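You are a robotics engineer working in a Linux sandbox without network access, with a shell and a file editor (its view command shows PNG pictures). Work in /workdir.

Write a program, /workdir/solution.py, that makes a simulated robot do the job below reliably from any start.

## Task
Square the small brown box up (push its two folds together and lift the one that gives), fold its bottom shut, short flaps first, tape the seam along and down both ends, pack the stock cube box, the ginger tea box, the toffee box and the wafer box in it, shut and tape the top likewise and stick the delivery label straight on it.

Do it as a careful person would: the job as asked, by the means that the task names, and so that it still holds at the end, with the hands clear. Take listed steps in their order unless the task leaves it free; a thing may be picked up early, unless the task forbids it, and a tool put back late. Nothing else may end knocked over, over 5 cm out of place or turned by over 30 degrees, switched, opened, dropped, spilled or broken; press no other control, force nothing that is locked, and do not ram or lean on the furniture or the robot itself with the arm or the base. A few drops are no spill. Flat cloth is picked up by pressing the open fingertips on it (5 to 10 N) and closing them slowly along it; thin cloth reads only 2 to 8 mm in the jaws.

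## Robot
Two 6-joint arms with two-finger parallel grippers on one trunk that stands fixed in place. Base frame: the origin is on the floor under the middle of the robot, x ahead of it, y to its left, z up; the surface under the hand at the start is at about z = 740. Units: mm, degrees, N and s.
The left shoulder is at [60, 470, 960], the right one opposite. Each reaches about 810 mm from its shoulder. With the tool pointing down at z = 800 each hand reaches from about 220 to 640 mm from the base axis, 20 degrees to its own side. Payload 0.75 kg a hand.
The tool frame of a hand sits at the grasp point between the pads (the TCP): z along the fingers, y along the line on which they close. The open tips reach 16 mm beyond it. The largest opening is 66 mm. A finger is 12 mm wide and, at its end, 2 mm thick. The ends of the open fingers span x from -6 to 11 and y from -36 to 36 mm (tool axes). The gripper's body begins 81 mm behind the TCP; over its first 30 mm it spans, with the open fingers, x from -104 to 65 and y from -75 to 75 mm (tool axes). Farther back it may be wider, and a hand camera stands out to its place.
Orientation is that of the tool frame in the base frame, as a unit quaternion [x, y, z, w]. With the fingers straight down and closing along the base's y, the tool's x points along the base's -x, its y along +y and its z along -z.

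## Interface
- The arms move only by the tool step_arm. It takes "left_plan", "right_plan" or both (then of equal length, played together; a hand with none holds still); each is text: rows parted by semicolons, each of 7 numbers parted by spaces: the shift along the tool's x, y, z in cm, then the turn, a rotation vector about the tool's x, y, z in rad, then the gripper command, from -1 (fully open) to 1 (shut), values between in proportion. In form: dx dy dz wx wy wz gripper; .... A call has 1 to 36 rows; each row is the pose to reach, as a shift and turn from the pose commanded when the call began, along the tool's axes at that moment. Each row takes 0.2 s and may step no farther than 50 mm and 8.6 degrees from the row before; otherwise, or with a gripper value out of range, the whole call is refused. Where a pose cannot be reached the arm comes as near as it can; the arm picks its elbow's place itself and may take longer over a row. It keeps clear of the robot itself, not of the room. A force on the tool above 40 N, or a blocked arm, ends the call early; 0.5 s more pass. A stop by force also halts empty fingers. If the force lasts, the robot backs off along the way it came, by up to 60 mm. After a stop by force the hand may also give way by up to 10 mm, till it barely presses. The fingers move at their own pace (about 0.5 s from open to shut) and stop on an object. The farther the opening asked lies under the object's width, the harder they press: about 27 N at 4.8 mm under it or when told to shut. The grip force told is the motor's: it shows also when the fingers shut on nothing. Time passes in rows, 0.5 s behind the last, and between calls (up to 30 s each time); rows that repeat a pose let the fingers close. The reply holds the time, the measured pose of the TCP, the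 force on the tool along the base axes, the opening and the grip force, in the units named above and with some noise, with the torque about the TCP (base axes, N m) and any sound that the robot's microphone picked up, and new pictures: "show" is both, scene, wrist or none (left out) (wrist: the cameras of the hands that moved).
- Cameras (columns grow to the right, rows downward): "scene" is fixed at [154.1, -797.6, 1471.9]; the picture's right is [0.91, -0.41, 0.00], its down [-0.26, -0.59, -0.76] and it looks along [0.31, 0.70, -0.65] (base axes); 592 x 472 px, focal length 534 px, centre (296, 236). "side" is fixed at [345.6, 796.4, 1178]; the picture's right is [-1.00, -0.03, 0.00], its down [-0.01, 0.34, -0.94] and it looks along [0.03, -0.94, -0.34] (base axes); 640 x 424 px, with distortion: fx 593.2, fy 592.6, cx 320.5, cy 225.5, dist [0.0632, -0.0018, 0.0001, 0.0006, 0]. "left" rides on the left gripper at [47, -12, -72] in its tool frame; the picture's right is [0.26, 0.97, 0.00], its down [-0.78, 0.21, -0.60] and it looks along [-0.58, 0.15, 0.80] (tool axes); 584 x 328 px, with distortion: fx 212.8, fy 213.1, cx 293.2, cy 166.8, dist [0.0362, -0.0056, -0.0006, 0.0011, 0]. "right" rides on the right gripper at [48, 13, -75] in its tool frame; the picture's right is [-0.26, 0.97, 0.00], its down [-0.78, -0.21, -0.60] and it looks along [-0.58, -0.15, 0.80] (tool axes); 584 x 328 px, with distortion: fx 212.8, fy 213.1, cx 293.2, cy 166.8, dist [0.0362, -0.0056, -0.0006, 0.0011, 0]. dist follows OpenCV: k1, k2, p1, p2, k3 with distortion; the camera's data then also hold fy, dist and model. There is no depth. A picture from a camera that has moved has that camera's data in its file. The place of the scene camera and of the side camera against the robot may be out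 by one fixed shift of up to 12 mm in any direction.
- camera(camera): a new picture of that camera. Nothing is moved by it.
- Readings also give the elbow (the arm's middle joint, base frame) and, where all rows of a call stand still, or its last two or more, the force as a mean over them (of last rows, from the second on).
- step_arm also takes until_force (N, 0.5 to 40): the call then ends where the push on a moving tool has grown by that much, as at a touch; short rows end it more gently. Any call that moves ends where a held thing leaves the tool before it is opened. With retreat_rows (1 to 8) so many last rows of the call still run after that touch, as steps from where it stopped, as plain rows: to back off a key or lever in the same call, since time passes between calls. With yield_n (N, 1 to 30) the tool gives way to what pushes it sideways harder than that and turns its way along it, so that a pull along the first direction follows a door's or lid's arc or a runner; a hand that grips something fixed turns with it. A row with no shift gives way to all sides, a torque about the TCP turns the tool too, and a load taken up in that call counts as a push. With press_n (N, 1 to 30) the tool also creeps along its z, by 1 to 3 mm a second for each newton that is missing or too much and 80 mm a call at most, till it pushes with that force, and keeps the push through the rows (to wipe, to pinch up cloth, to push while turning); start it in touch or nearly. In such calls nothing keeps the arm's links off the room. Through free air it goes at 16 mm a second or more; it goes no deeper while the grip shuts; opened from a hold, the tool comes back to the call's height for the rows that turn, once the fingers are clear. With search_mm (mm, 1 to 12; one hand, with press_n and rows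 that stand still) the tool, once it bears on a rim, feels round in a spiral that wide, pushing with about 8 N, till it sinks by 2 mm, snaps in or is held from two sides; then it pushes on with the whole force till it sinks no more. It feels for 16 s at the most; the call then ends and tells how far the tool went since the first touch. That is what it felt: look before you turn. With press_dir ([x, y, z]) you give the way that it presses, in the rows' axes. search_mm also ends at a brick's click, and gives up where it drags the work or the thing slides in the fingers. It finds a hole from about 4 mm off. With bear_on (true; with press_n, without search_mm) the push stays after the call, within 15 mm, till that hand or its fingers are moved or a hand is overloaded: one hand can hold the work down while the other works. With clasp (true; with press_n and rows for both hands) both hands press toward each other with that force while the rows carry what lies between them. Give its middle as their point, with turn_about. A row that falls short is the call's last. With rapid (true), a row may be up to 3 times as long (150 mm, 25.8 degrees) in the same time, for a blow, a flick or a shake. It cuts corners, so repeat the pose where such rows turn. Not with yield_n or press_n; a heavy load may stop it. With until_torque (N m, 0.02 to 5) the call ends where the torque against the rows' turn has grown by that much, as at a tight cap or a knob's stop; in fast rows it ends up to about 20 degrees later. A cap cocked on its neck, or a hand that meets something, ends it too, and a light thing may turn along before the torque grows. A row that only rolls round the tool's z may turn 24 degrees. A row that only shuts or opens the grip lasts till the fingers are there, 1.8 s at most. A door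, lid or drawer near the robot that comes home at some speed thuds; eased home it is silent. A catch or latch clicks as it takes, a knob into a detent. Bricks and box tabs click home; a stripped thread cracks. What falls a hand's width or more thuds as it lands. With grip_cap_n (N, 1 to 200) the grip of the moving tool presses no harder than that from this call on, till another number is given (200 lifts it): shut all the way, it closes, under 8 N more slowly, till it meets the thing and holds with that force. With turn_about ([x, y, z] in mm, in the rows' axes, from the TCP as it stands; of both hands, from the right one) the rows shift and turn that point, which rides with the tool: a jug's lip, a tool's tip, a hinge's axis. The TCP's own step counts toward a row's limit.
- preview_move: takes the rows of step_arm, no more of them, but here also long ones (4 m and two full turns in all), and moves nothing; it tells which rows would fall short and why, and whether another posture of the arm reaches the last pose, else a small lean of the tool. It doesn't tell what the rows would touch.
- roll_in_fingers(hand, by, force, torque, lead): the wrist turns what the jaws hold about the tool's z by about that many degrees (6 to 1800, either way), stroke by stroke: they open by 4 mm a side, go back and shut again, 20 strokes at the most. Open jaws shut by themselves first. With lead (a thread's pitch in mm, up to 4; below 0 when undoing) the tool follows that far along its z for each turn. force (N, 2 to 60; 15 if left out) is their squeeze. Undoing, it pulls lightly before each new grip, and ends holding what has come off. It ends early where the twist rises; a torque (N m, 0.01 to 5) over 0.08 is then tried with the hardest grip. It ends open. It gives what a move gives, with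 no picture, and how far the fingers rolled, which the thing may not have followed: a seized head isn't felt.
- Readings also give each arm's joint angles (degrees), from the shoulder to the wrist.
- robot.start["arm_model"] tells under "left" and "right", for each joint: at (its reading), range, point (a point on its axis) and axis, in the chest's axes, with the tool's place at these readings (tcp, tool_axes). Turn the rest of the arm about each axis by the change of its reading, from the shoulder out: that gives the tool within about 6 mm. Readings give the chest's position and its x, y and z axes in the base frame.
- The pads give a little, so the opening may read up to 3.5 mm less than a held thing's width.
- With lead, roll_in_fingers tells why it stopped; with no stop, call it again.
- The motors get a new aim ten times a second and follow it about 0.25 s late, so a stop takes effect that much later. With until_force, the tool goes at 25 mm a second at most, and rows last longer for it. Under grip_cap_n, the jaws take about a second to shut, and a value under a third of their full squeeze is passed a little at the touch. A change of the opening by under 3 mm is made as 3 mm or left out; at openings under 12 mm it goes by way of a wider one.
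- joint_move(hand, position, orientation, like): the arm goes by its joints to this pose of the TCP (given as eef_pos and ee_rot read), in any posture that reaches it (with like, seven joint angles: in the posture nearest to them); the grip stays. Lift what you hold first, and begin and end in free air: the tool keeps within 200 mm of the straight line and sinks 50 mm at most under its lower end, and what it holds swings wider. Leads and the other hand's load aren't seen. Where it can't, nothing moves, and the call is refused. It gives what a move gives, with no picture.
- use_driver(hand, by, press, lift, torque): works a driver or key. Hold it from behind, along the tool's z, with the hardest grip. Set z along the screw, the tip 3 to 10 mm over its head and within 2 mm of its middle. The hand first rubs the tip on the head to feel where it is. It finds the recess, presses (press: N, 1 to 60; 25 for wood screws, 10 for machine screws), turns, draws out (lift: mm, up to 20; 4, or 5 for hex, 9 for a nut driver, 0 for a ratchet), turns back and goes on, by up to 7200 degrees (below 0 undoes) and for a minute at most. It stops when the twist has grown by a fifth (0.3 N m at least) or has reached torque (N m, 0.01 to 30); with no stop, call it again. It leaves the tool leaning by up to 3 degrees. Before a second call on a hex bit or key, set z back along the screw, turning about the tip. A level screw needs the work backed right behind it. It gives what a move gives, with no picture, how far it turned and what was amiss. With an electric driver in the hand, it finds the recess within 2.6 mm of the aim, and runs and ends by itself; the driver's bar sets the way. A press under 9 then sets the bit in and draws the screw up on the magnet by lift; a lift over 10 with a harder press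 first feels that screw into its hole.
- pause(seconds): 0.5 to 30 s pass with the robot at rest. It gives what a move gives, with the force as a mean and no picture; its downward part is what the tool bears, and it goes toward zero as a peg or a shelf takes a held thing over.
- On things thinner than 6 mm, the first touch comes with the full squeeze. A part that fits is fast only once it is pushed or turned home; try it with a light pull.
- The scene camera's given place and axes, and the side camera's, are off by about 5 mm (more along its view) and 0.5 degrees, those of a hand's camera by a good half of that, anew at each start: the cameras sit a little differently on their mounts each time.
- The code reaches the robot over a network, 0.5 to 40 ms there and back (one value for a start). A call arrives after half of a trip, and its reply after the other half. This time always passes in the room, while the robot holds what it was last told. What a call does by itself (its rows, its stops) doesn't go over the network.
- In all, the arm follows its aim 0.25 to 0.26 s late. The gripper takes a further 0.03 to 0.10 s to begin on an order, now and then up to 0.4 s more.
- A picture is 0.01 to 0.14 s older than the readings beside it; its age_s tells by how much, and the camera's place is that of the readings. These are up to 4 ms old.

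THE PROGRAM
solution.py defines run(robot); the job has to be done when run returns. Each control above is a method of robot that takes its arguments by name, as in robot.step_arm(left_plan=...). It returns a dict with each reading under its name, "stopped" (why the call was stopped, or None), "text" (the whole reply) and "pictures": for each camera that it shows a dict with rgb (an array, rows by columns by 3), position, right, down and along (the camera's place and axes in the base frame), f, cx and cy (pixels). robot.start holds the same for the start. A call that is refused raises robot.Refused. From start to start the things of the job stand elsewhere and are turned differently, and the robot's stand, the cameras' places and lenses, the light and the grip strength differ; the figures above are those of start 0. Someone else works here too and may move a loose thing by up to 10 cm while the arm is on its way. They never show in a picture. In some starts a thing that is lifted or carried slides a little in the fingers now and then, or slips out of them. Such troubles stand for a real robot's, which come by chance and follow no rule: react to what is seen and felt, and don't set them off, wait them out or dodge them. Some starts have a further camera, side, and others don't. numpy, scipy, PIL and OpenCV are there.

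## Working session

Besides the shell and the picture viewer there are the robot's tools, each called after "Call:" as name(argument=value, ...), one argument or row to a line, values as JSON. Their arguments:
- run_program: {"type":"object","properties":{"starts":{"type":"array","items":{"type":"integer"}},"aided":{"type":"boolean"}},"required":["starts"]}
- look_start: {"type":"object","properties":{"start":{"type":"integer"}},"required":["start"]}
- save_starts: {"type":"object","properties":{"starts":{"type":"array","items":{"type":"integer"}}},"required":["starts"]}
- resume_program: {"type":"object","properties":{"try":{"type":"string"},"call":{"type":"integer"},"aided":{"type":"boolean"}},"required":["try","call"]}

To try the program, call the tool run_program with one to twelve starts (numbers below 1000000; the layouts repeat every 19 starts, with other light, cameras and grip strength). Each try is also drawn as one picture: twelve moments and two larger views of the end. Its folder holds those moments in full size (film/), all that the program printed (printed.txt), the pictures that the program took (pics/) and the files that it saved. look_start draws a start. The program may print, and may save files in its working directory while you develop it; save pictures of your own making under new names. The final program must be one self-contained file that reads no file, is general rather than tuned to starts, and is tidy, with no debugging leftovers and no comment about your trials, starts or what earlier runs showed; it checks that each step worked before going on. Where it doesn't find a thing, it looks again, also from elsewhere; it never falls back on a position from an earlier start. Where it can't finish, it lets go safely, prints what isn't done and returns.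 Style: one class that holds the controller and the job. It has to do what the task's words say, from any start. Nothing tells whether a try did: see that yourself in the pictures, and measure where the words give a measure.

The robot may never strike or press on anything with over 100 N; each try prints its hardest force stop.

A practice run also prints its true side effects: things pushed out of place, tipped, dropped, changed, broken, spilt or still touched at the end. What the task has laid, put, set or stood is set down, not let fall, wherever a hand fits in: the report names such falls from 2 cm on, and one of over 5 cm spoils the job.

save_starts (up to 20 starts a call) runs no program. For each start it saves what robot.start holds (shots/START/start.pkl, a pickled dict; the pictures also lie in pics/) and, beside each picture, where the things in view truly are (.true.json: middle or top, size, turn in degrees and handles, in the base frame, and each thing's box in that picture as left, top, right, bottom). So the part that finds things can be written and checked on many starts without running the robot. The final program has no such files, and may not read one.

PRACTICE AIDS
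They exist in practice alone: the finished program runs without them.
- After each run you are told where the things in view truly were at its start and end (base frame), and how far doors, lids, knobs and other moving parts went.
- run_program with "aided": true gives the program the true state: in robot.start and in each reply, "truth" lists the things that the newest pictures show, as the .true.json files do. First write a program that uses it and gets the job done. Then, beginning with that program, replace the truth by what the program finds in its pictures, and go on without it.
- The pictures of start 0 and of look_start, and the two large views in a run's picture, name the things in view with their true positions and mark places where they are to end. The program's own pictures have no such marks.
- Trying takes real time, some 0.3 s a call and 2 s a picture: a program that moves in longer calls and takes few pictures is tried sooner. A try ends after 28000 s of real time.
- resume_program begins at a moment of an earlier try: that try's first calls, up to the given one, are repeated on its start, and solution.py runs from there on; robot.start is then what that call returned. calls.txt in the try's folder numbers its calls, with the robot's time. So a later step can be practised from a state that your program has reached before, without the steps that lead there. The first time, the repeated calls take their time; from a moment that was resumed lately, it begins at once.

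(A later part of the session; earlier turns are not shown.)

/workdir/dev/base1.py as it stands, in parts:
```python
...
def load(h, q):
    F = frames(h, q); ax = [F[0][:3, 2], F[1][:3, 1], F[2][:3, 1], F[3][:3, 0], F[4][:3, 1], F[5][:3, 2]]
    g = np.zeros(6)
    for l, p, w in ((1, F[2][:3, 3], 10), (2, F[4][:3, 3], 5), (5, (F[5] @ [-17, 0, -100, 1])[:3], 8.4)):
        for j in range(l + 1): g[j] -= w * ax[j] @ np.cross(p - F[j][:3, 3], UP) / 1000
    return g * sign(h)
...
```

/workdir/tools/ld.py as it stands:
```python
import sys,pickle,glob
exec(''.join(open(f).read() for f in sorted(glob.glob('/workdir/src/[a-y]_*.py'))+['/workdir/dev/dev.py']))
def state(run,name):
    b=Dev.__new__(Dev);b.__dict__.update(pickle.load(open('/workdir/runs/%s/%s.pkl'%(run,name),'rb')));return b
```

```bash
cd /workdir && sed -n 1,370p src/g_job.py
```

```text
    # -------------------------------------------------------------- making the box

    def box(self):
        return box_pose(self.stance, self.known[self.stance])

    def squaring(self, x, ignore=()):
        """Both hands' ways for squaring a flat carton that lies at x, and their merit."""
        ignore = (*ignore, 'box', 'table')
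        stops = [(heel / 3 + abs(slant - 30) / 2, heel, slant, side) for heel in (0, 10) for slant in (30, 24, 36, 16) for side in (1, -1)]
        stop, left = self.choose('left', partial(squaring_stop, x), stops, ignore, 0)
        lifts = [(abs(y) / 10, (5.5, 4, 7)[self.setbacks % 3], y, side) for y in (0, -35, 35) for side in (1, -1)]
        lift, right = self.choose('right', partial(squaring_lift, x), lifts, ignore, OPEN)
        return {'left': stop, 'right': lift}, min(left, right)

    def standing(self, x, ignore=()):
        options = [(abs(along) / 5 + abs(abs(slant) - 20) / 8, along, slant, side)
                   for along in (0, -25, 25) for slant in (-30, -15, 0, 15, 22, 30, 37) for side in (1, -1)]
        return self.choose('right', partial(standing_up, x, box_pose('inverted', self.bench - CREEP)), options, (*ignore, 'box'), 50)

    def turning(self, x, filling, ignore=()):
        def script(hand, turn, rolls):
            return turning_over(hand, box_pose('inverted', x), box_pose('upright', filling), turn, rolls[hand])
        options = [(abs(left - 100) / 8 + right / 3, turn, dict(left=left, right=right))
                   for turn in (1, -1) for left in (100, 75, 125, 150) for right in (0, 12)]
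        return self.choose_both(script, options, (0, OPEN), ignore)

    def sliding(self, stance, x, place, ignore=()):
        def script(hand, along, pitches):
            return clasping(hand, stance, x, place, along, pitches[hand])
        options = [(abs(along) / 10 + (left + right - 18) / 4, along, dict(left=left, right=right))
                   for along in (0, -30, -60) for left in (9, 28) for right in (9, 28, 42)]
        return self.choose_both(script, options, (OPEN, OPEN), ignore)

    def closing(self, B, ignore=()):
        options = [((turn - 38) / 1.5, side, turn) for side in (1, -1) for turn in (38, 46, 54)]
        return self.choose('left', partial(holding_long, B), options, ('box', *ignore), OPEN)

    def folding_right(self, stance, x, flap, skew=0, ignore=()):
        script = partial(folding, box_pose(stance, x), hinge(flap, 0, skew), flap in (NEAR, FAR))
        slants = (0, -8, -16, -24, -32) if flap == RIGHT else (0, 8, -8)
        return self.choose('right', script, [(abs(a) / 2, side, a) for side in (1, -1) for a in slants], ('box', *ignore), 0)

    def folding_left(self, stance, x, skew=0, ignore=()):
        options = [(0, -10, 0), (5, -12, 7), (10, -20, 14), (15, -30, 20), (20, -45, 26)]
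        return self.choose('left', partial(folding_level, box_pose(stance, x), hinge(LEFT, 0, skew)), options, ('box', *ignore), OPEN)

    def course(self, stance, x, grip, ignore=()):
        """The tool's way when it tapes a box that stands at x, and its merit."""
        way = [taping(box_pose(stance, x), *step) @ grip for steps in taping_steps(stance, grip).values() for step in steps]
        return way, self.rate('right', way, ('box', 'tape gun', *ignore), 22, *gun_load(grip))[0]

    def sealing(self, stance, x, ignore=()):
        """The merits of the ways that tape a box at x, and that hold and fold its long flaps."""
        yield self.course(stance, x, gun_grip(11), ignore)[1]
        yield self.closing(box_pose(stance, x), ignore)[1] - 3
        yield self.folding_right(stance, x, RIGHT, 0, ignore)[1]
        yield self.folding_left(stance, x, 0, ignore)[1]

    def choose_places(self):
        """Chooses where the box is shut and where it is filled."""
        def for_filling(x):
            yield min(2 * gap(footprint(x), fixed), (x[0] - self.table[0]) / 2 - 25)
            yield self.turning(x, x, GOODS)[1] + 14

        def for_shutting(x):
            yield 2 * min(gap(footprint(x), fixed), gap(footprint(x - CREEP), fixed))
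            yield (x[0] - self.table[0]) / 2 - 27
            yield from (merit + 11 for stance in ('upright', 'inverted') for merit in self.sealing(stance, x, GOODS))
            yield self.sliding('upright', self.filling, x, GOODS)[1] + 12
            yield self.sliding('inverted', x, self.filling, GOODS)[1] + 12
        fixed = self.obstacles(('box', 'stand', 'shoulders', *GOODS))
        shifts = [(np.linalg.norm(shift) / 8, FILLING + shift) for shift in itertools.product((0, -15, 15, 30), range(0, 91, 15), (0, 6, -6))]
        (self.filling,), _ = self.best(shifts, lambda x: least(for_filling(x)))
        shifts = [(np.linalg.norm(np.multiply(shift, [1, .7, 2])) / 10, BENCH + shift)
                  for shift in itertools.product((0, 10, -10, 20, 30), (0, -20, -40, -60, 20), (0, -3, -6, 3))]
        (self.bench,), _ = self.best(shifts, lambda x: least(for_shutting(x)))

    def choose_drag(self):
        """Where to press on the flat carton and how to draw it so that it can be squared and stood up."""
        def merits(along, pull):
            x = dragged(flat, along, pull)
            yield 3 * (apply(lying(x), [[-140, -127, 0], [180, -127, 0]])[:, 0].min() - STAND - 8 * pull.any())
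            if pull.any():
                yield 3 * (gap(flat_solids(x)[0], fixed) - min(room, 20)) + 30
                yield 3 * (x[0] - min(flat[0], self.table[0] + 105)) + 30
            yield self.standing(squared(x), GOODS)[1] + 6
            yield self.squaring(x, GOODS)[1] + (2 if pull.any() else 8)
        fixed, flat = self.obstacles(('box', 'stand', 'shoulders', *GOODS)), self.known['flat']
        room = gap(flat_solids(flat)[0], fixed)
        drags = [(4 + far / 20, along, rot(UP, toward) @ EX * far)
                 for along in (-130, 0, 130) for far in (40, 70, 100) for toward in range(0, 360, 45)]
        return self.best([(0, 0, 0 * EX)] + drags, lambda *o: least(merits(*o)))[0]

    def make_room(self, place):
        """Moves the goods that are hard to grip, or that box or left hand would hit if the carton is squared at this place."""
        def free(name, x, margin):
            solid, = goods_solids(name, x)
            return gap(solid, areas) > margin and all((block_distance(c, solid) - r).min() > margin for c, r in lanes)
        areas = [footprint(self.bench - CREEP, 10), footprint(self.filling, 45)]
        areas += flat_solids(place) if np.abs(place - self.known['flat']).max() > 1 else []
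        ways = [ways['left'] for ways, _ in (self.squaring(place), self.sliding('upright', self.filling, self.bench, GOODS),
                                             *[self.turning(x, self.filling, GOODS) for x in (self.bench, self.filling)])]
        paths = [self.rate('left', way, ('box', 'table', *GOODS), 0)[1] for way in ways]
        lanes = [self.balls('left', path, 0) for path in paths if path is not None]
        for name in sorted(GOODS, key=lambda name: -self.known[name][1]):
            self.draw_goods(name, partial(free, name, margin=18))
            if not free(name, self.known[name], 9):
                if not any(self.shift_goods(name, [x for x in self.free_spots(name) if free(name, x, m)]) for m in (22, 12)):
                    raise RuntimeError('there is no free spot for the %s' % name)

    def lay_out(self):
        """Clears the work place, and draws the flat carton to where both hands get at it."""
        self.choose_places()
        for _ in range(4):
            flat = self.see('right', 'flat')
            along, pull = self.choose_drag()
            self.make_room(dragged(flat, along, pull))
            if not pull.any():
                return
            self.drag('box', apply(lying(flat), [along, 0, 14]), pull, (0, 60, -60), 11)

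    def square(self):
        self.lay_out()
        ways, _ = self.squaring(self.see('right', 'flat'))
        (stop, lift), inward = ways.values(), -lying(self.known['flat'])[:3, 0]
        self.together(ways, (0, OPEN), ('box', 'table'))
        if not self.unmoved('right', 'flat'):
            raise RuntimeError('the box has been moved')
        self.both(ways, 1, 1, 8)
        for harder in range(0, 21, 3):
            self.move({'right': shifted(lift[2], harder * inward)}, mm=3)
            if np.dot(self.reading['right_contact_force'], inward + UP / 3) < -13:
                break
        self.move({'right': [shifted(T, harder * share * inward) for T, share in zip(lift[3:7], (1, 1, .7, .3))]}, mm=4)
        self.move({'right': lift[7:9]}, mm=8)
        self.move({'left': stop[2:5], 'right': lift[8:11]}, mm=6)
        self.move({'right': lift[11]}, mm=5)
        if self.pressing('right', -UP) < 2:
            raise RuntimeError('the fold has not risen')
        self.move({'left': stop[5:]}, mm=15)
        self.move({'right': lift[12:]}, mm=8)
        self.note('tube', squared(self.known['flat']))
        tube, views = self.see('right', 'tube'), [self.picture('right')]
        flat = self.search(views, flat_model, [self.known['flat']], [20, 20, 10])
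        if abs(tube[3]) > 30 or self.cover(views, flat_model(flat)) > self.cover(views, THINGS['tube']['model'](tube)):
            self.note('flat', flat)
            raise RuntimeError('the box has sprung back')

    def stand_up(self):
        """Stands the tube on its top flaps, so that its bottom is up."""
        way, _ = self.standing(self.known['tube'])
        self.opening['right'] = OPEN
        self.park('left')
        self.reach('right', way, ('box',))
        self.move({'right': way[1]}, mm=12)
        if not 1 < self.jaws('right', 0) < 12:
            self.jaws('right', OPEN)
            raise RuntimeError('the fingers missed the flap')
        self.move({'right': way[2:6]}, mm=12, deg=4)
        self.jaws('right', 50)
        self.move({'right': way[6]})
        self.note('inverted', np.r_[self.bench - CREEP, .7 * self.known['tube'][3], np.zeros(4)])
        self.see('right', 'inverted')

    def turn_over(self):
        if self.turning(self.see('right', 'inverted'), self.filling)[1] < 3:
            self.slide(self.filling)
        ways, _ = self.turning(self.known['inverted'], self.filling)
        self.together(ways, (0, OPEN))
        self.both(ways, 1, 1, 12)
        self.settle(*SIDE)
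        for first, last, mm in ((2, 2, 4), (3, 16, 12), (17, 17, 5), (18, 19, 8)):
            self.both(ways, first, last, mm)
        self.note('inverted', np.r_[self.filling, self.known['inverted'][3:]])
        if self.taped(0, looks=1):
            raise RuntimeError('the box has not turned over')
        self.note('upright', np.r_[self.filling, np.zeros(5)])

    def clasp(self, place):
        ways, merit = self.sliding(self.stance, self.known[self.stance], place)
        if merit > WORST:
            self.together(ways, (OPEN, OPEN))
            self.both(ways, 1, 1, 12)
            self.settle(*SIDE)
            self.both(ways, 2, 2, 4)
            self.both(ways, 3, 6, 7)
            self.note(self.stance, np.r_[place, self.known[self.stance][3:]])
        return merit > WORST

    def push(self, aside, turn):
        x = self.known[self.stance]
        place = np.r_[apply(lying(x), aside * EY)[:2], x[2] + turn, x[3:]]
        way, merit = self.choose('right', partial(clasping, 'right', self.stance, x, place, 0), [(0, 9), (5, 28), (8, 42)], ('box',), OPEN)
        if merit > WORST:
            self.opening['right'] = OPEN
            self.reach('right', way, ('box',))
            self.move({'right': way[1:]}, mm=7)
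            self.note(self.stance, place)
        return merit > WORST

    def tow(self, far):
        x, options = self.known[self.stance], [(abs(slant) / 4, slant, side) for slant in (0, 15, -15) for side in (1, -1)]
        way, merit = self.choose('right', partial(towing, self.box(), hinge(RIGHT, x[4 + RIGHT], x[3]), far), options, ('box',), 50)
        if merit > WORST:
            self.opening['right'] = 50
            self.reach('right', way, ('box',))
            self.move({'right': way[1]}, mm=12)
            self.jaws('right', 0)
            self.move({'right': way[2]}, mm=6)
            self.jaws('right', 50)
            self.move({'right': way[3]})
            self.note(self.stance, np.r_[apply(lying(x), far * EX)[:2], x[2:]])
        return merit > WORST

    def slide(self, place, within=18):
        """Brings the standing box to a place between both hands, which have to turn farther than it does.

        They hardly take it along its seam: that way it is towed, as long as a long flap stands.
        If it stands too far right for the left hand, the right one pushes it over.
        """
        slack = 0
        for _ in range(5):
            x = self.known[self.stance]
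            ahead, aside = (place - x[:3])[:2] @ lying(x)[:2, :2] * [x[4 + RIGHT] < 20, 1]
            across = max(abs(aside), 2.5 * abs(x[2] - place[2]))
            if max(abs(ahead), across) < within:
                return
            aim = place + [0, 0, slack * np.clip((place[2] - x[2]) / 3, -1, 1)]
            if abs(ahead) > across and self.tow(ahead):
                self.see('right', self.stance)
            elif self.clasp(aim):
                slack = min(abs(aim[2] - self.see('right', self.stance)[2]), 14)
            elif aside > within and self.push(aside, np.clip(place[2] - x[2], -aside / 5, aside / 5)):
                self.see('right', self.stance)
            else:
                return

    def bend_long_flaps(self, script, rest):
        ways, _ = self.choose_both(lambda hand, along: script(hand, self.box(), along), [(0, 0), (8, -25), (16, -50)], (OPEN, OPEN))
        self.together(ways, (OPEN, OPEN))
        self.both(ways, 1, 99, 7)
        before = dict(enumerate(self.known['upright'][4:]))
        self.note_flaps({LEFT: rest, RIGHT: rest})
        self.see('right', 'upright', otherwise=before)

    # -------------------------------------------------------------- packing

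    def next_goods(self):
        """The first of the goods still to be packed that lies, or can be laid, where the right hand can take it."""
        for name in GOODS:
            if name not in self.packed.values():
                if self.handy(name, self.known[name]) > GOOD or \
                        self.shift_goods(name, [x for x in self.free_spots(name) if self.handy(name, x) > GOOD]):
                    return name
        raise RuntimeError('the right hand cannot get at the goods')

    def pack(self, count):
        """Packs one more of the goods, unless there are so many in the box."""
        def way_in(column, row, tilt, turn):
            end = packing(self.box(), half, column, row, tilt) @ pose(R=rot(UP, turn)) @ grip
            return [shifted(end, self.box()[:3, :3] @ [-x * column, -y * row, z]) for x, y, z in ((10, 25, 200), (2, 2, 35), (0, 0, 2))]
        if len(self.packed) >= count:
            return
        self.see('right', 'upright')
        for farther in (5, 11):
            flaps = self.known['upright'][[4 + LEFT, 4 + RIGHT]]
            if flaps.mean() > -10:
                self.bend_long_flaps(partial(spreading, start=np.clip(flaps.max(), 0, 5) + farther), -25)
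        name = self.next_goods()
        grip = self.lift_goods('right', name, PACKING_GRIPS)
        half = goods_solids(name, self.known[name])[0][1]
        options = [(abs(tilt - 15) / 2 - row + 40 * (column * (GOODS[name][1][2] - 35) < 0), column, row, tilt, turn)
                   for column, row in itertools.product((1, -1), repeat=2) if (column, row) not in self.packed
                   for tilt in (12, 15, 18, 21) for turn in (0, 180)]
        opening = min(2 * half[1] + 9, OPEN)
        (column, row, *rest), _ = self.best(options, lambda *o: self.rate('right', way_in(*o), ('table',), opening)[0])
        self.put('right', way_in(column, row, *rest), opening, 'upright')
        self.note(name, [*self.at('right')[:2, 3], *self.known[name][2:]])
        if not len(self.in_box(name)):
            self.dropped[name] = 'right'
            raise RuntimeError('the %s is not in the box' % name)
        self.packed[column, row] = name
        del self.solids[name]

    def in_box(self, name):
        """The points in the box at which the right hand's camera sees one of the goods. In the shade, blue is as dull as the table."""
        grid = np.mgrid[-95:96:10, -55:56:10, -12:-11].reshape(3, -1).T
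        found = grid[self.shows(self.picture('right'), apply(self.box(), grid), GOODS[name][0].replace('blue', 'blue table'))]
        return found if len(found) > 6 else found[:0]

    def find_fallen(self):
        for name in set(self.dropped) & set(GOODS):
            inside = []
            if self.stance == 'upright':
                self.go_to_any('right', self.viewpoints('right', self.box()[:3, 3], (250, 330), (0, 12), ('box', name), below=0))
                inside = self.in_box(name)
            if len(inside):
                free = [place for place in itertools.product((1, -1), repeat=2) if place not in self.packed]
                self.packed[max(free, key=inside.mean(0)[:2].dot)] = name
                del self.solids[name]
            else:
                self.see(self.dropped[name], name)
            del self.dropped[name]
        if self.dropped:
            self.find_gun()

    # -------------------------------------------------------------- shutting and taping

    def fold(self, flap):
        x = self.known[self.stance]
        way, _ = self.folding_right(self.stance, x, flap, 0 if flap == RIGHT else x[3])
        self.opening['right'] = 0
        self.reach('right', way, ('box',))
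        self.move({'right': way[1]}, mm=15)
        self.move({'right': way[2:]}, mm=7)
        return way

    def note_flaps(self, angles):
        self.note(self.stance, with_flaps(self.known[self.stance], angles))

    def fold_short_flaps(self):
        """Folds each short flap past level. If it pushes the box away instead, it is folded again after the other."""
        lowest = self.known[self.stance][[4 + LEFT, 4 + RIGHT]].min()
        if lowest < -12:
            self.bend_long_flaps(partial(raising, start=lowest), 5)
        for flap in (NEAR, FAR, NEAR, FAR):
            if self.known[self.stance][4 + flap] < 52:
                self.slide(self.bench - CREEP * (self.known[self.stance][3] > 7), 24)
                before, way = self.box(), self.fold(flap)
                self.move({'right': [way[-3], shifted(way[-3], 100 * UP)]})
                self.note_flaps({flap: 68})
                self.see('right', self.stance, otherwise={flap: 10})
                if apart(before, self.box())[0] > 26:
                    self.note_flaps({flap: 20})
        if self.known[self.stance][[4 + NEAR, 4 + FAR]].min() < 45:
            raise RuntimeError('the short flaps do not stay folded')

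    def line_up(self, within):
        """Slides the box to where it is shut, the more exactly the worse the arms get at it where it stands."""
        merit = least(self.sealing(self.stance, self.known[self.stance]))
        self.slide(self.bench, within if merit > 3 else 15 if merit > -10 else 9)

    def fold_in(self):
        """Folds the short upper flaps, and the left one over them so that it keeps them down."""
        self.fold_short_flaps()
        self.line_up(22)
        x = self.known[self.stance]
        fold, hold = self.folding_left(self.stance, x, x[3])[0], holding_short(self.box())
        self.together({'left': fold, 'right': hold}, (OPEN, OPEN))
        self.move({'right': hold[1]})
        self.move({'right': hold[2:]}, mm=6, deg=3)
        self.move({'right': shifted(hold[3], -np.clip(2 + 1.5 * self.pressing('right', -UP), 2, 11) * UP)}, mm=3)
        self.move({'left': fold[1]}, mm=15)
        self.move({'left': fold[2:6]}, mm=7)
        self.move({'right': [shifted(hold[3], 30 * UP), back(shifted(hold[3], 30 * UP), 100)]})
        self.move({'left': fold[6]}, mm=7)
        jammed = self.pressing('left', -UP) > 24
        self.move({'left': fold[11 if jammed else 7:]}, mm=7 if jammed else 10)
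        self.move({'left': shifted(fold[-1], [-30, 190, 30])})
        if jammed:
            self.note_flaps({NEAR: 50, FAR: 50} if self.setbacks % 2 else {})
            raise RuntimeError('the long flap has jammed on a short one')
        self.note_flaps({NEAR: 85, FAR: 85, LEFT: 43})
        self.see('right', self.stance)

    def shut(self):
        """Folds the upper flaps, and leaves the left hand holding them down."""
        if self.known[self.stance][[4 + NEAR, 4 + FAR]].mean() < 76 or self.known[self.stance][4 + LEFT] < 20:
            self.fold_in()
```

```bash
cd /workdir && sed -n 370,710p src/g_job.py
```

```text
            self.fold_in()
        self.line_up(40)
        self.fold(RIGHT)
        self.note_flaps({RIGHT: 90})
        self.busy = {'right'}
        hold, _ = self.closing(self.box())
        self.opening['left'] = OPEN
        self.reach('left', hold, ('box',))
        self.move({'left': hold[1:]}, mm=7)
        self.move({'right': shifted(self.aim('right'), self.box()[:3, :3] @ [0, -60, 100])})
        self.busy = {'left'}
        self.note_flaps(dict.fromkeys(range(4), 90))
        level = 33 < self.pressing('left', -UP) < 48
        if not level or all(self.see('right', self.stance, otherwise={RIGHT: angle})[4 + RIGHT] < 70 for angle in (45, 90)):
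            raise RuntimeError('the long flaps are not down')

    def see_gun(self, again=False):
        """Finds how the gun sits between the jaws: roughly by its colours, then by its edges. It seldom slides again."""
        def gun(s):
            return shifted(about([2, 0, 4], UP, s[4]) @ about([2, 0, 4], EY, s[0]), s[1:4]) @ inv(gun_grip(11))

        def misfit(s, width):
            pixels = project(view, self.mount['right'], apply(gun(s), GUN_EDGES))
            misses = map_coordinates(to_edge, pixels.T[::-1], order=1, cval=1.3 * width)
            slid = again * min((((s - self.seat) / [.8, 1, 2, 1, 9]) ** 2).sum(), 30)
            return slid + ((s / [20, 3, 2, 3, 1.5]) ** 2).sum() - np.exp(-(misses / width) ** 2).sum()
        view = self.picture('right')
        slopes = [cv2.Sobel(1000 * view['logs'], -1, *axis).astype(np.int16) for axis in ((1, 0), (0, 1))]
        to_edge = cv2.distanceTransform(255 - cv2.Canny(*slopes, 110, 260, L2gradient=True), cv2.DIST_L2, 0)
        rough = self.search([view], lambda s: gun_model(self.at('right') @ gun(s)),
                            [np.r_[a, 2, 0, 0, 1] for a in range(-42, 31, 6)], [3, 3, 2, 0, 0])
        fits = [rough + [a, x + a / 2, y, z + a, 0] for a in range(-8, 9, 2) for x, y, z in itertools.product((-2, 0, 2), repeat=3)]
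        for width, count in ((5, 14), (3, 8), (1.7, 4)):
            fits = sorted(fits, key=partial(misfit, width=width))[:count] + [self.seat]
            fits = [minimize(misfit, s, width, options=dict(eps=.03, maxiter=25)).x for s in fits]
        found = min(fits, key=partial(misfit, width=1.7))
        self.seat = found if misfit(found, 1.7) < -.3 * len(GUN_EDGES) else rough
        self.grip = inv(gun(self.seat * [1, 1, 1, 1, 0]))

    def find_gun(self):
        """Finds the gun, and brings it to its place if it has fallen or lies where it cannot be taken for taping."""
        def merit(x):
            return self.rate('right', descent(gun_pose(x) @ gun_grip(15)), ('tape gun', 'table'), 44)[0]
        x = self.see('right', 'tape gun')
        if self.gun_home is None or 'tape gun' not in self.dropped and np.abs(x - self.gun_home).max() > 35:
            shifts = [(11 + ahead / 20 + turn / 3, x + [ahead, 0, turn, 0]) for ahead in (0, 30) for turn in (0, 9, 16)]
            (self.gun_home,), _ = self.best([(0, x)] + shifts, merit)
        for _ in range(6):
            x = self.known['tape gun']
            away = wrap(self.gun_home - x, np.array([9999, 9999, 360, 9]))
            if np.abs(away / [2, 2, 1, .1]).max() < (8 if merit(x) > 0 else 3):
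                break
            self.dropped['tape gun'] = 'right'
            if not self.fetch_gun(x, away):
                self.rake_gun(x)
        self.dropped.pop('tape gun', None)

    def fetch_gun(self, x, away):
        """Draws the gun to its place, or lifts it there if it has to be turned round or over, and tells whether it could."""
        def way(script, *option):
            return script(self.known['tape gun'], *option)
        drawing = [(along / 10 + abs(slant) / 6 - turn / 60, x + away, along, slant, turn) for turn in (180, 0)
                   for along, slant in ((0, 0), (0, 24), (40, -15), (90, -25), (90, 0), (100, 32))]
        hanging = [(abs(along - 70) / 5 + abs(slant) / 5 + abs(around) / 90, AT_HAND, along, slant, turn, around)
                   for along in (70, 90, 45) for slant in (0, 20, -20) for turn in (0, 180) for around in (0, 360, -360)]
        free = x[3] < .5 and abs(away[2]) < 50 and self.gun_room(x, away) > -5
        for suits, script, options, force in ((free, gun_drawing, drawing, 100), (x[3] < 1.5, gun_hanging, hanging, 15)):
            if suits and self.choose('right', partial(way, script), options, ('tape gun', 'table'), 44)[1] > -12:
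                self.draw('right', 'tape gun', partial(way, script), options, 22, 44, force)
                return True
        return False

    def gun_room(self, x, step):
        return min(gap(solid, self.solids['box']) for share in (.3, .6, 1) for solid in gun_solids(x + share * step)[2:])

    def rake_gun(self, x):
        """Drags the gun by its roll to where it can be gripped. If it stands on edge, this tips it over."""
        top = apply(gun_pose(x), ROLL) + 25 * UP
        if x[3] > 1.5:
            across = gun_pose(x)[:3, 2]
            self.drag('tape gun', top + 45 * across, -90 * across, range(-180, 180, 30), 0)
        else:
            def merit(pull):
                return max(self.rate('right', dragging(top + 22 * unit(pull), pull, turn), ('tape gun', 'table'), 0)[0]
                           for turn in range(-180, 180, 30)) + min(self.gun_room(x, np.r_[pull, 0]), 0)
            pulls = [rot(UP, toward) @ EX * 110 for toward in range(0, 360, 30)]
            (pull,), _ = self.best([(math.dist(x[:2] + pull[:2], AT_HAND[:2]) / 8, pull) for pull in pulls], merit)
            self.drag('tape gun', top + 22 * unit(pull), pull, range(-180, 180, 30), 11)
        self.see('right', 'tape gun')

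    def take_gun(self):
        """Brings the gun to the far end of the box, and tells whether it sits well enough in the hand to tape with."""
        course = partial(self.course, self.stance, self.known[self.stance])
        self.find_gun()
        costs = {slant: 38 - slant - course(gun_grip(slant))[1] for slant in (15, 11, 7)}
        options = [(cost + abs(aside - 76) / 10 - turn / 8 + nearer / 15, slant, aside, turn, nearer)
                   for slant, cost in costs.items() for aside in (76, 60) for turn in (0, -20, -40) for nearer in (0, 50, 100)]
        self.take('right', 'tape gun', lambda *o: gun_picking(self.known['tape gun'], *o), options, 22, 44, 100)
        G = gun_pose(self.known['tape gun'])
        self.grip = inv(G) @ self.aim('right') @ pose((inv(self.aim('right')) @ self.at('right'))[:3, 3] * [1, 0, 1])
        self.held['right'], self.load['right'] = gun_load(self.grip)
        self.move({'right': self.holding['right'][1][3:]}, mm=8, deg=3)
        self.reach('right', course(self.grip)[0], ('box',))
        self.see_gun()
        return any(path[0, 4] * self.wanted['right'][4] > 0 and self.ease(path) > 3 for path in self.ways('right', course(self.grip)[0]))

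    def roll(self, steps, mm=6, pried=0):
        """Takes the gun through some steps, and gives what was heard: tape rips as it is laid, and snaps as it is cut."""
        grip, self.heard = about(self.grip[:3, 3], UP, pried) @ self.grip, ''
        self.move({'right': [taping(self.box(), *step) @ grip for step in steps]}, mm=mm, deg=3)
        return self.heard

    def pried(self, width):
        """The degrees by which the gun has given way, from how far it pries the jaws open beyond this width."""
        return np.clip(4.7 * (self.reading['right_width'] - width), 0, 18)

    def roll_on(self, steps, width):
        """Feels for an end of the box with the roller and rolls along it, again and harder if the tape does not take."""
        before, (x, *first), (_, *last) = steps
        end = np.sign(x)
        for harder in (0, 3, 6):
            taken = 'rip' in self.roll([before, (x - end * harder, *first)], 4, -end * self.pried(width))
            pried = -end * self.pried(width)
            gun = self.at('right') @ inv(self.grip) @ about(self.grip[:3, 3], UP, -pried)
            wall, _, z = apply(inv(self.box()) @ gun, ROLLER)
            aim = wall - end * (11 + harder)
            if 'rip' in self.roll([(aim, z + 5, *first[1:]), (aim, *last)], 4, pried) and taken or harder == 6:
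                return
            self.roll([(before[0] + 5 * end, *last), (before[0] + 5 * end, *first)], 8, pried)

    def cut(self, steps, width):
        return any('snap' in self.roll([(x + deeper, *rest) for x, *rest in steps], 6, self.pried(width)) for deeper in (0, 4, 8))

    def tape(self):
        """Runs the gun up the far end, along the seam and down the near end, and cuts the tape there."""
        for _ in range(2):
            if self.take_gun():
                break
            self.put_back('right')
        else:
            raise RuntimeError('the tape gun keeps slipping')
        steps, width = taping_steps(self.stance, self.grip), self.reading['right_width']
        self.roll(steps['come'], mm=10)
        self.roll_on(steps['up'], width)
        self.roll(steps['over'])
        self.see_gun(again=True)
        steps = taping_steps(self.stance, self.grip)
        self.roll(steps['start'])
        aside, _ = self.choose('left', partial(holding_aside, self.aim('left'), self.box()),
                               [(turn / 2, turn) for turn in range(0, 33, 8)], ('box',))
        self.move({'left': aside[1:]}, mm=10)
        self.roll(steps['along'])
        self.roll(steps['round'])
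        self.see_gun(again=True)
        self.roll_on(steps['down'], width)
        cut = self.cut(steps['cut'], width)
        self.roll(steps['off'], mm=10)
        self.move({'left': [aside[2], back(aside[2], 100)]})
        self.busy.clear()
        self.put_back('right')
        if not cut:
            raise RuntimeError('the tape was not cut')

    def taped(self, end, looks=3):
        """Whether there is tape down the far (1) or the near end (-1), or along the seam (0). In one look, glare may hide it."""
        B = self.box()
        points = np.linspace([113.5 * end, 0, 43], [113.5 * end, 0, 21], 6) if end else np.linspace([-95, 0, TOP], [95, 0, TOP], 20)
        places = self.viewpoints('right', apply(B, points.mean(0)), (180, 280), (30, 55) if end else (10, 45), ('box',),
                                 heading(-end * B[:3, 0]) + np.array([-35, 35]) if end else (0, 360), 22, 1000)
        if not len(places):
            raise RuntimeError('the tape is not to be seen')
        self.opening['right'], seen, found, tried = OPEN, False, False, []
        for _ in range(looks):
            self.go_to_any('right', [q for q in places if all(np.abs(q - p)[:3].max() > .2 for p in tried)] or places)
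            tried.append(self.wanted['right'])
            view = self.picture('right')
            pixels = np.array([project(view, self.camera(view), apply(B, points + y * EY)) for y in (-7, 7, -52, 52)]).T[::-1]
            hue = map_coordinates(cv2.blur(view['layers'][0] - view['layers'][1], (3, 3)), pixels, order=1)
            light = np.log(map_coordinates(view['layers'][2], pixels, order=1) + .02)
            visible = map_coordinates(view['colours'] != COLOURS.index('hidden'), pixels, order=0).all(1)
            browner, brighter = (shade[:, :2].min(1) - shade[:, 2:].max(1) for shade in (hue, light))
            seen, found = seen | visible, found | visible & ((browner > .12) | (brighter > .1))
            if found.sum() > .8 * max(seen.sum(), len(points) / 2):
                return True
        return False

    def seal(self):
        """Shuts and tapes the upper end of the box, unless that is found done."""
        folded = self.known[self.stance][4 + RIGHT] > 30
        self.see('right', self.stance, otherwise={LEFT: 50, RIGHT: 50} if folded else None)
        if folded:
            if all(map(self.taped, (1, 0, -1))):
                return
            self.note_flaps({LEFT: 50, RIGHT: 50})
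        self.shut()
        self.tape()
        if not all(map(self.taped, (1, 0, -1))):
            raise RuntimeError('the tape has gaps')

    # -------------------------------------------------------------- the label

    def labelling(self):
        """The left hand's ways to peel the label off and to lay it on the box, its pinch on the label, and their merit."""
        def ways(turn, side, aside):
            feeder, pinch = lying(self.known['feeder'], FEEDER_HEIGHT), label_grip(turn, side, 90)
            return peeling(feeder, label_grip(turn, side, 72)), laying(self.box() @ pose([0, aside, TOP]), pinch), pinch

        def merit(*option):
            return least(self.rate('left', way, (touched,), 26)[0] for way, touched in zip(ways(*option), ('feeder', 'box')))
        option, found = self.best([(abs(turn + 15) / 5 + aside / 10, turn, side, aside)
                                   for turn in (0, -15, -25, -35, -45) for side in (1, -1) for aside in (0, 12, 25)], merit)
        return *ways(*option), found

    def peel(self):
        """Takes the label from its feeder; the box makes way if it has to."""
        self.see('left', 'feeder')
        if self.labelling()[3] < GOOD:
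            self.see('right', 'upright')
            self.slide(self.filling)
        way, _, pinch, _ = self.labelling()
        self.opening['left'] = 26
        self.reach('left', way, ('feeder',))
        self.settle('left')
        self.move({'left': way[1]}, mm=6)
        self.jaws('left', 0)
        self.move({'left': way[2:]}, mm=6)
        self.pinch = pinch

    def label_error(self):
        """The label's pose as seen from the place where it should lie."""
        self.note('label', [*self.laid[:2, 3], heading(self.laid[:, 0]), 12])
        return inv(self.laid) @ lying(self.see('right', 'label'), self.laid[2, 3])

    def lay_label(self):
        """Lays the label on the box without letting go of it. As it may stick, it is not lifted again."""
        self.busy = {'left'}
        self.see('right', 'upright')
        places = [(aside / 10, self.box() @ pose([0, aside, TOP])) for aside in (0, 12, 25)]
        (place,), _ = self.best(places, lambda place: self.rate('left', laying(place, self.pinch), ('box',))[0])
        lay, self.held['left'] = laying(place, self.pinch), np.array([[0, 0, 65, 50.]])
        self.reach('left', lay, ('box',))
        self.held['left'] = np.zeros((0, 4))
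        if not self.unmoved('right', 'upright'):
            raise RuntimeError('the box has been moved')
        self.move({'left': lay[1:3]}, mm=6, deg=3)
        self.laid = place

    def fix_label(self):
        """Slides the label straight, presses its far end on and lets go of it."""
        for askew in (2, 3)[self.setbacks // 2:]:
            error = self.label_error()
            if np.less(apart(error, pose()), (18, askew)).all():
                break
            self.pinch = inv(between(pose(), error, min(1, 10 / apart(error, pose())[1]))) @ self.pinch
            self.move({'left': laying(self.laid, self.pinch)[2]}, mm=4, deg=1.5)
        lay = laying(self.laid, self.pinch)
        self.dab([38])
        self.opening['left'], self.pinch = 14, None
        self.move({'left': [lay[3], lay[3]]})
        self.move({'left': lay[4]}, mm=4)
        self.move({'left': lay[5]})
        self.busy.clear()
        self.move({'right': shifted(self.aim('right'), 35 * UP)})

    def label(self):
        if self.laid is None:
            if self.pinch is None:
                self.peel()
            self.lay_label()
        if self.pinch is not None:
            self.fix_label()
        self.dab([14, -14, -42])
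        self.move({'right': shifted(self.aim('right'), 60 * UP)})
        print('The label lies %.0f mm and %.0f degrees off its place.' % apart(self.label_error(), pose()))

    def dab(self, spots):
        """Presses the label on at some spots along it, and stays on the last."""
        way, _ = self.choose('right', partial(dabbing, self.laid, spots), [(0, 1), (0, -1)], ('box',), 36)
        self.opening['right'] = 36
        self.reach('right', way, ('box',))
        self.move({'right': way[1:]}, mm=6)

    # -------------------------------------------------------------- the whole job

    def let_go(self):
        """Draws the hands back from whatever they touch, and sets down what they hold. One that holds the laid label stays."""
        self.busy = set() if self.pinch is None or self.laid is None else {'left'}
        hands = [hand for hand in SIDE if hand not in self.busy]
        for hand in hands:
            width = self.reading[hand + '_width']
            if self.lost(hand):
                name = self.unload(hand)
                self.dropped[name] = hand
                self.note(name, np.r_[self.at(hand)[:2, 3], self.known[name][2:]])
                self.jaws(hand, OPEN, grip_cap_n=200)
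            elif hand not in self.holding and width > self.opening[hand] + 1.5:
                self.jaws(hand, min(width + 25, OPEN), grip_cap_n=200)
            ways = [shifted(back(self.at(hand), far), up * UP) for far, up in ((50, 40), (0, 60), (50, 0))]
            ways = [T for T in ways if self.follow(hand, self.wanted[hand], [T], [6]) is not None]
            if ways and self.clearance(hand, self.wanted[hand])[0] < 20:
                self.move({hand: ways[0]}, mm=10)
        for hand in list(self.holding):
            self.put_back(hand)
        for hand in hands:
            self.park(hand)

    def steps(self):
        return [('find the things', self.survey), ('square the box', self.square), ('stand it up', self.stand_up),
                ('shut and tape its bottom', self.seal), ('turn it over', self.turn_over),
                *[('pack %d of the goods' % count, partial(self.pack, count)) for count in (1, 2, 3, 4)],
                ('shut and tape the top', self.seal), ('stick the label on', self.label), ('clear the hands', self.let_go)]

    def attempt(self, what, step):
        try:
            step()
            return True
        except Exception as trouble:
            print('Could not %s: %s.' % (what, trouble))
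            return False

    def work(self):
        steps = self.steps()
        for k, (what, step) in enumerate(steps):
            for self.setbacks in range(5):
                if self.attempt(what, step):
                    break
                for remedy in (('let go', self.let_go), ('find what has fallen', self.find_fallen)):
                    self.attempt(*remedy) or self.attempt(*remedy)
            else:
                self.opening['left'], self.pinch = OPEN, None
                self.attempt('let go', self.let_go)
                print('Not done: %s.' % ', '.join(what for what, _ in steps[k:]))
                return
        print('The box is packed, taped and labelled.')
```

```bash
cd /workdir && cat tools/gsee.py tools/cls.py lg; cat dev/dev.py
```

```text
# gsee.py run call...: finds the gun in these pictures, as if it had fallen
exec(open('/workdir/tools/ld.py').read())
def loadview(f):
    d=pickle.load(open(f,'rb'))
    class R: start=pickle.load(open('/workdir/shots/0/start.pkl','rb'))
    b=Packer(R); b.offset,b.base,b.mount,b.cast=d['offset'],d['base'],d['mount'],d['cast']
    r=dict(b.reading)
    for h in SIDE: r[h+'_joint angles']=np.insert(np.degrees(d['q'][h]),2,0); r[h+'_width']=d['width'][h]
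    r['pictures']={d['cam']:d['p']}; b.reading=r; b.call=lambda *a,**k:r
    return b,b.picture(d['cam']),d
if __name__=='__main__':
    ims=[]
    for f in sys.argv[1:]:
        b,v,d=loadview('/workdir/runs/%s.pk'%f); t0=time.process_time()
        g=[g for rest in range(4) for g in b.spot([v],'tape gun',(100,-900),(850,-100),np.arange(0,360,20),rest)]
        if not g: print(f,'no guess'); continue
        x,sure=b.fit([v],'tape gun',g); t=[t for t in d['truth'] if t['name']==GUN]
        m=THINGS['tape gun']['model']; r=b.refine([v],m,x,np.array(THINGS['tape gun']['spread']))
        print(f,len(g),fmt(x),sure,r[1],r[2],'cover',[int(b.cover([v],m(b.search([v],m,[a for a in g if a[3]==k],[20,20,10,0])))) for k in range(4)],'true',[(fmt(a['centre']),a['yaw'],a['tilt']) for a in t],'cpu %.1f'%(time.process_time()-t0))
        im=np.clip(np.exp(v['logs'])-12,0,255).astype(np.uint8); px,gr=b.drawn([v],m(x))
        for look in gr:
            for rows in gr[look]: cv2.polylines(im,[cv2.convexHull(px[0][rows].astype(np.int32))],True,(0,255,0),1)
        pal=np.random.default_rng(3).integers(0,255,(20,3)).astype(np.uint8)
        for n,c in dict(red=(255,0,0),tape=(160,90,0),card=(220,180,120),grey=(128,128,128),dark=(30,30,30),table=(90,110,160),white=(255,255,255),hidden=(80,0,80)).items(): pal[COLOURS.index(n)]=c
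        ims.append(np.hstack([im,pal[v['colours']]]))
    cv2.imwrite('/workdir/view/a.png',np.vstack(ims)[...,::-1])
# cls.py run/call[:name[:x,x,..]] ...: picture and its colour classes, with a model
exec(open('/workdir/tools/gsee.py').read().split("if __name__")[0])
PAL=np.zeros((20,3),np.uint8)
for n,c in dict(red=(255,0,0),tape=(160,90,0),card=(220,180,120),grey=(128,128,128),dark=(30,30,30),table=(90,110,160),white=(255,255,255),hidden=(80,0,80),yellow=(255,255,0),green=(0,200,0),blue=(0,0,255)).items(): PAL[COLOURS.index(n)]=c
def show(b,v,name=None,x=None):
    im=np.clip(np.exp(v['logs'])-12,0,255).astype(np.uint8); c=PAL[v['colours']].copy()
    if name:
        px,gr=b.drawn([v],THINGS[name]['model'](x))
        for look in gr:
            m=outline(v,px[0],gr[look])[0]; cv2.polylines(c,cv2.findContours(m,cv2.RETR_LIST,cv2.CHAIN_APPROX_NONE)[0],True,(255,0,0),1)
    return np.hstack([im,c])
if __name__=='__main__':
    ims=[]
    for a in sys.argv[1:]:
        f,*r=a.split(':'); b,v,d=loadview('/workdir/runs/%s.pk'%f)
        ims.append(show(b,v,*([r[0],np.array(eval(r[1]),float) if len(r)>1 else d['known'][r[0]]] if r else []))); print(f,{h:np.round(c*100) for h,c in d['cast'].items()})
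    cv2.imwrite('/workdir/view/a.png',np.vstack(ims)[...,::-1])
#!/bin/bash
# lg run from to [regex to drop]
awk -v a=$2 -v b=$3 '{n=($1=="fit"||$1==">"||$1=="TROUBLE")?$2:($1!~/^[0-9]+$/)?m:$1; m=n; if(n+0>=a&&n+0<=b)print}' /workdir/runs/$1/log.txt | grep -Ev "${4:-travel.*\| *$}" | sed -E 's/ t=[0-9]+//; s/\/move//; s/^([0-9]+ |fit [0-9]+ )([a-z_]+\/)*([a-z_]+\/[a-z_]+:)/\1\3/; s/ w66.0| w65.9| w66.1| w0.0| w0.1//g; s/ \| *$//; s/ \|//g; s/-0([] ])/0\1/g; s/; the commanded.*//; s/a move ended early: //'

import pickle, copy, os, sys, time, json, glob, traceback
np.set_printoptions(precision=1, suppress=True, linewidth=200)
BOX = 'small brown box'; GUN = 'red tape gun'
def fmt(v): return '[' + ' '.join('%.0f' % a for a in np.ravel(v)) + ']'
def pad(b):
    b.__dict__.setdefault('laid', None)
    if 'tape gun' in b.known: b.known['tape gun'] = np.r_[b.known['tape gun'], 0][:4]
    if b.gun_home is not None: b.gun_home = np.r_[b.gun_home, 0][:4]
class Dev(Packer):
    """logging, truth and resume; every step stores the state so that resume=(try, k) goes on from step k"""
    def __init__(self, robot, resume=None, last=99, once=False):
        self.n = 0; self.truth = {}; self.k = 0
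        Packer.__init__(self, robot) if not resume else None
        if resume:
            self.adrift = set(); self.seat = np.zeros(5); self.setbacks = 0
            self.__dict__.update(pickle.load(open('/workdir/runs/%s/m%s.pkl' % resume, 'rb'))); self.robot = robot
            pad(self)
            if isinstance(self.dropped, set): self.dropped = dict.fromkeys(self.dropped, 'right')
        else:
            for t in robot.start.get('truth') or []: self.truth[t['name']] = dict(t, n=0)
        self.troubled = resume and str(resume[1]).startswith('T')
        self.first, self.last, self.once = self.k, last, once
    def log(self, *a):
        open('log.txt', 'a').write(' '.join(' '.join(map(str, a)).split()) + '\n')
    def steps(self):
        return Packer.steps(self)[self.first:self.last + 1]
    def attempt(self, what, step):
        names = [w for w, _ in Packer.steps(self)]
        if what in names:
            self.k = names.index(what)
            if not os.path.exists('m%d.pkl' % self.k): self.mark(self.k)
        def logged():
            try: step()
            except Exception as e:
                self.log('TROUBLE', self.n, what, repr(e)[:200], ['%s:%d' % (f.name, f.lineno) for f in traceback.extract_tb(sys.exc_info()[2])][1:]); raise
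        ok = Packer.attempt(self, what, logged)
        if not ok:
            self.snap('scene'); self.mark('T%d' % self.n)
            if self.once: raise StopIteration
        return ok
    def work(self):
        if self.troubled: self.attempt('let go', self.let_go); self.attempt('find', self.find_fallen) or self.attempt('find', self.find_fallen)
        try: Packer.work(self); self.k += 1; self.mark(self.k)
        except StopIteration: pass
    def where(self):
        f, out = sys._getframe(2), []
        while f and f.f_code.co_name != 'logged':
            if f.f_code.co_name not in ('play', 'call', 'both', '<listcomp>', '_run_module_as_main', '_run_code', '<module>') and f.f_lineno < Dev.__init__.__code__.co_firstlineno: out.append((f.f_code.co_name, f.f_lineno))
            f = f.f_back
        return '/'.join(n for n, _ in out[::-1]) + (':%d' % out[min(1, len(out) - 1)][1] if out else '')
    def call(self, control, **a):
        self.n += 1
        r = Packer.call(self, control, **a); moved = []
        for t in r.get('truth') or []:
            old = self.truth.get(t['name'], {}); ref = old.get('ref')
            if 'yaw' in t and (t['name'] == BOX or not t['name'].startswith(BOX)):
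                now = np.r_[t['centre'], t['yaw'], t['tilt']]
                if ref is not None and np.abs(now - ref).max() > 1.5: moved.append(t['name']); ref = now
                if ref is None: ref = now
            self.truth[t['name']] = dict(t, n=self.n, ref=ref)
        if control == 'step_arm': self.tell(self.where(), [h[0] for h in SIDE if h + '_plan' in a], moved)
        elif control != 'camera': self.tell(self.where(), a.get('hand', 'r')[0], moved)
        else:
            if moved: self.tell('camera', '', moved)
            self.shot = r['pictures'][a['camera']]
            pickle.dump(dict(p=self.shot, cam=a['camera'], q={h: self.joints(h) for h in SIDE}, truth=r.get('truth'), offset=self.offset, base=self.base, mount=self.mount, cast=self.cast, known=self.known, stance=self.stance, where=self.where(), width={h: self.reading[h + '_width'] for h in SIDE}), open('%03d.pk' % self.n, 'wb'))
        for line in r['text'].split('\n'):
            k = line.split(':')[0]
            if not (k.startswith(('left_', 'right_', 'chest', 'clock', 'taken', 'stops so far')) or 'allow a turn' in k): self.log('  >', self.n, line[:250])
        return r
    def rows(self, hand, path):
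        pickle.dump((self.n + 1, hand, np.array(path), self.joints(hand)), open('paths.pkl', 'ab'))
        return Packer.rows(self, hand, path)
    def mark(self, name):
        d = {k: v for k, v in self.__dict__.items() if k not in ('robot', 'shot')}
        d['reading'] = {k: v for k, v in self.reading.items() if k != 'pictures'}
        pickle.dump(d, open('m%s.pkl' % name, 'wb')); self.log('MARK', name, 'call', self.n, 't=%.0f' % self.reading['clock'])
    def snap(self, cam):
        self.call('camera', camera=cam)
    def refine(self, *a, **k):
        r = Packer.refine(self, *a, **k)
        self.log('  fit', self.n, self.where(), np.round(r[0][:8], 1), 'hits', fmt(r[1]), 'of', fmt(r[2]), 'doubt %.1f' % r[3][:3].max())
        return r
    def see(self, hand, name, *a, **k):
        x = Packer.see(self, hand, name, *a, **k); t = self.true_x(name)
        self.log('  SAW', name, fmt(x), '' if t is None else 'error ' + fmt(np.r_[x[:2] - t[:2], wrap(x[2] - t[2], 180)]))
        return x
    def taped(self, end, *a, **k):
        r = Packer.taped(self, end, *a, **k); self.log('  TAPED', end, r); return r
    def true_x(self, name):
        try:
            if name == 'flat': F = true_flat({n: t for n, t in self.truth.items() if t['n'] >= self.n - 1}); return np.r_[apply(F, [185, 0, 0])[:2], heading(F[:, 0])]
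            if name in STANCES:
                T = self.true_box(2); return np.r_[T[:2, 3], self.truth[BOX]['yaw'] + (90 if name == 'tube' else 0)]
            t = self.truth[{'tape gun': GUN, 'feeder': 'delivery label', 'label': 'delivery label'}.get(name, name)]
            return np.r_[t['centre'][:2], t['yaw'] + (90 if name in ('feeder', 'label') else 0)]
        except Exception: return None
    def tell(self, tag, hands='lr', things=()):
        r = self.reading; s = '%d %s t=%.0f' % (self.n, tag, r['clock'])
        for h in SIDE:
            if h[0] in hands: s += ' | %s %s e%s F%s w%.1f' % (h[0].upper(), fmt(self.at(h)[:3, 3]), fmt(self.at(h)[:3, 3] - self.aim(h)[:3, 3]), fmt(r[h + '_contact_force']), r[h + '_width']) + (' g%.0f' % r[h + '_grasp_force'] if 'jaws' in tag else '')
        ang = {''.join(w[0] for w in n.split()[3:]): t['now'] for n, t in sorted(self.truth.items()) if 'now' in t and t['n'] == self.n}
        old = self.__dict__.setdefault('ang', {}); ang = {k: v for k, v in ang.items() if abs(v - old.get(k, 0)) > 1.5}; old.update(ang)
        s += ' | ' + ' '.join('%s %.0f' % a for a in ang.items() if a[0] not in ('bw', 'rw') or 'lw' not in ang)
        for n in things:
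            t = self.truth[n]; s += ' | %s %s y%d t%d' % (n[:5], fmt(t['centre']), t['yaw'], t['tilt'])
            if n == GUN and 'roll' in tag: s = s[:s.rindex('|') + 2] + gunpose(self)
        if 'roll' in tag: s += ' box %s' % (fmt(apply(inv(self.box()), self.true_box()[:3, 3])))
        self.log(s)
    def true_box(self, fresh=1):
        """origin in the middle, X left->right, Y to the top flaps, Z front->back"""
        M = {'front': (0, 0, -76.75), 'back': (0, 0, 76.75), 'left': (-111.75, 0, 0), 'right': (111.75, 0, 0)}; A = []; P = []
        last = max(t['n'] for n, t in self.truth.items() if n.startswith(BOX))
        for n, t in self.truth.items():
            w = n.split()[3:]
            if not n.startswith(BOX) or t['n'] < last - fresh + 1 or w == ['inside']: continue
            if not w: A.append(M['front']); P.append(t['centre'])
            elif w[1] == 'wall': A.append(M[w[0]]); P.append(t['centre'])
            else: A.append(np.add(M[w[0]], [0, (51 if w[0] in ('front', 'back') else 47) * (1 if w[1] == 'top' else -1), 0])); P.append(t['pivot'])
        A, P = np.array(A, float), np.array(P, float)
        R = Rotation.align_vectors(P - P.mean(0), A - A.mean(0))[0].as_matrix()
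        return pose(P.mean(0) - R @ A.mean(0), R)
def gunpose(b):
    t = b.truth[GUN]; c = np.array(t['centre'], float); h = np.array(t['handles'], float).ravel()[:3] - c; Bi = inv(b.box())
    h = Bi[:3, :3] @ h; phi = math.degrees(math.atan2(h[2], -h[0])) + 11; zz = cos(t['tilt']); r = apply(Bi, c) + Rotation.align_vectors([unit(h), [0, -1, zz]], [unit([-88, -18, 0]), UP], weights=[10, 1])[0].apply(ROLLER)
    return 'phi %.0f t%.0f roller %s fk %s' % (phi, t['tilt'], fmt(r), fmt(apply(Bi @ b.at('right') @ inv(b.grip), ROLLER)))
def true_flat(T):
    loc = {'': (110, 0), ' left wall': (75, 0), ' back wall': (260, 0), ' right wall': (295, 0), ' left top flap': (75, 85), ' left bottom flap': (75, -85), ' right top flap': (295, 85), ' right bottom flap': (295, -85), ' front top flap': (110, 88.7), ' front bottom flap': (110, -88.7), ' back top flap': (260, 88.7), ' back bottom flap': (260, -88.7)}
    A = np.array([v for k, v in loc.items() if BOX + k in T]); B = np.array([T[BOX + k]['centre'][:2] for k in loc if BOX + k in T]); assert len(A) > 1
    a = A - A.mean(0); b = B - B.mean(0); R = rot(UP, math.degrees(math.atan2((a[:, 0] * b[:, 1] - a[:, 1] * b[:, 0]).sum(), (a * b).sum())))
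    return pose(np.r_[B.mean(0) - R[:2, :2] @ A.mean(0), 740], R)
```

```bash
cd /workdir && cat tools/ld.py; python3 - <<'E'
import pickle
d=pickle.load(open('runs/085_start98/194.pk','rb'))
print(d['where'],d['known']['upright'])
for t in d['truth']:
    if 'top flap' in t['name'] or t['name']=='small brown box': print(t)
E
ls runs | tail -50 | tr '\n' ' '; df -h /workdir | tail -1; nproc
```

```text
import sys,pickle,glob
exec(''.join(open(f).read() for f in sorted(glob.glob('/workdir/src/[a-y]_*.py'))+['/workdir/dev/dev.py']))
def state(run,name):
    b=Dev.__new__(Dev);b.__dict__.update(pickle.load(open('/workdir/runs/%s/%s.pkl'%(run,name),'rb')));return b
pack/bend_long_flaps/see/picture:1248 [ 375.86687394 -231.38014632   -1.7929315    -0.61498444    0.67161272
  -25.            2.11910896  -25.        ]
{'name': 'small brown box', 'centre': [371.0, -164.0, 792.0], 'size': [220.0, 101.0, 4.0], 'yaw': -2.0, 'tilt': 90, 'foot_top_z': [742.0, 843.0]}
{'name': 'small brown box front top flap', 'centre': [372.0, -148.0, 878.0], 'handles': [[372.0, -136.0, 905.0]], 'moves': 'turns', 'axis': [1.0, -0.04, 0.0], 'pivot': [371.0, -164.0, 843.0], 'now': -24.5, 'shut_open': [90.0, 0.0]}
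{'name': 'small brown box left top flap', 'centre': [256.0, -236.0, 877.0], 'handles': [[256.0, -236.0, 907.0]], 'moves': 'turns', 'axis': [0.04, 1.0, 0.0], 'pivot': [256.0, -236.0, 839.0], 'now': -0.0, 'shut_open': [90.0, 0.0]}
{'name': 'small brown box right top flap', 'centre': [480.0, -246.0, 877.0], 'handles': [[480.0, -246.0, 907.0]], 'moves': 'turns', 'axis': [-0.04, -1.0, 0.0], 'pivot': [480.0, -246.0, 839.0], 'now': 0.0, 'shut_open': [90.0, 0.0]}
{'name': 'small brown box back top flap', 'centre': [364.0, -334.0, 878.0], 'handles': [[364.0, -347.0, 905.0]], 'moves': 'turns', 'axis': [-1.0, 0.04, 0.0], 'pivot': [365.0, -318.0, 843.0], 'now': -25.2, 'shut_open': [90.0, 0.0]}
079_start25 079_start28 079_start38 079_start42 079_start46 079_start49 079_start50 079_start52 079_start53 079_start54 079_start56 080_start46 081_start58 081_start59 081_start60 081_start62 081_start64 081_start65 081_start67 081_start68 081_start70 081_start73 081_start74 081_start75 082_start68 083_start60 084_start76 084_start78 084_start80 084_start82 084_start84 084_start85 084_start87 084_start88 084_start89 084_start90 084_start91 084_start92 085_start100 085_start102 085_start103 085_start104 085_start105 085_start109 085_start111 085_start112 085_start113 085_start96 085_start97 085_start98 /dev/vda        252G  7.2G   74G   9% /
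2
```

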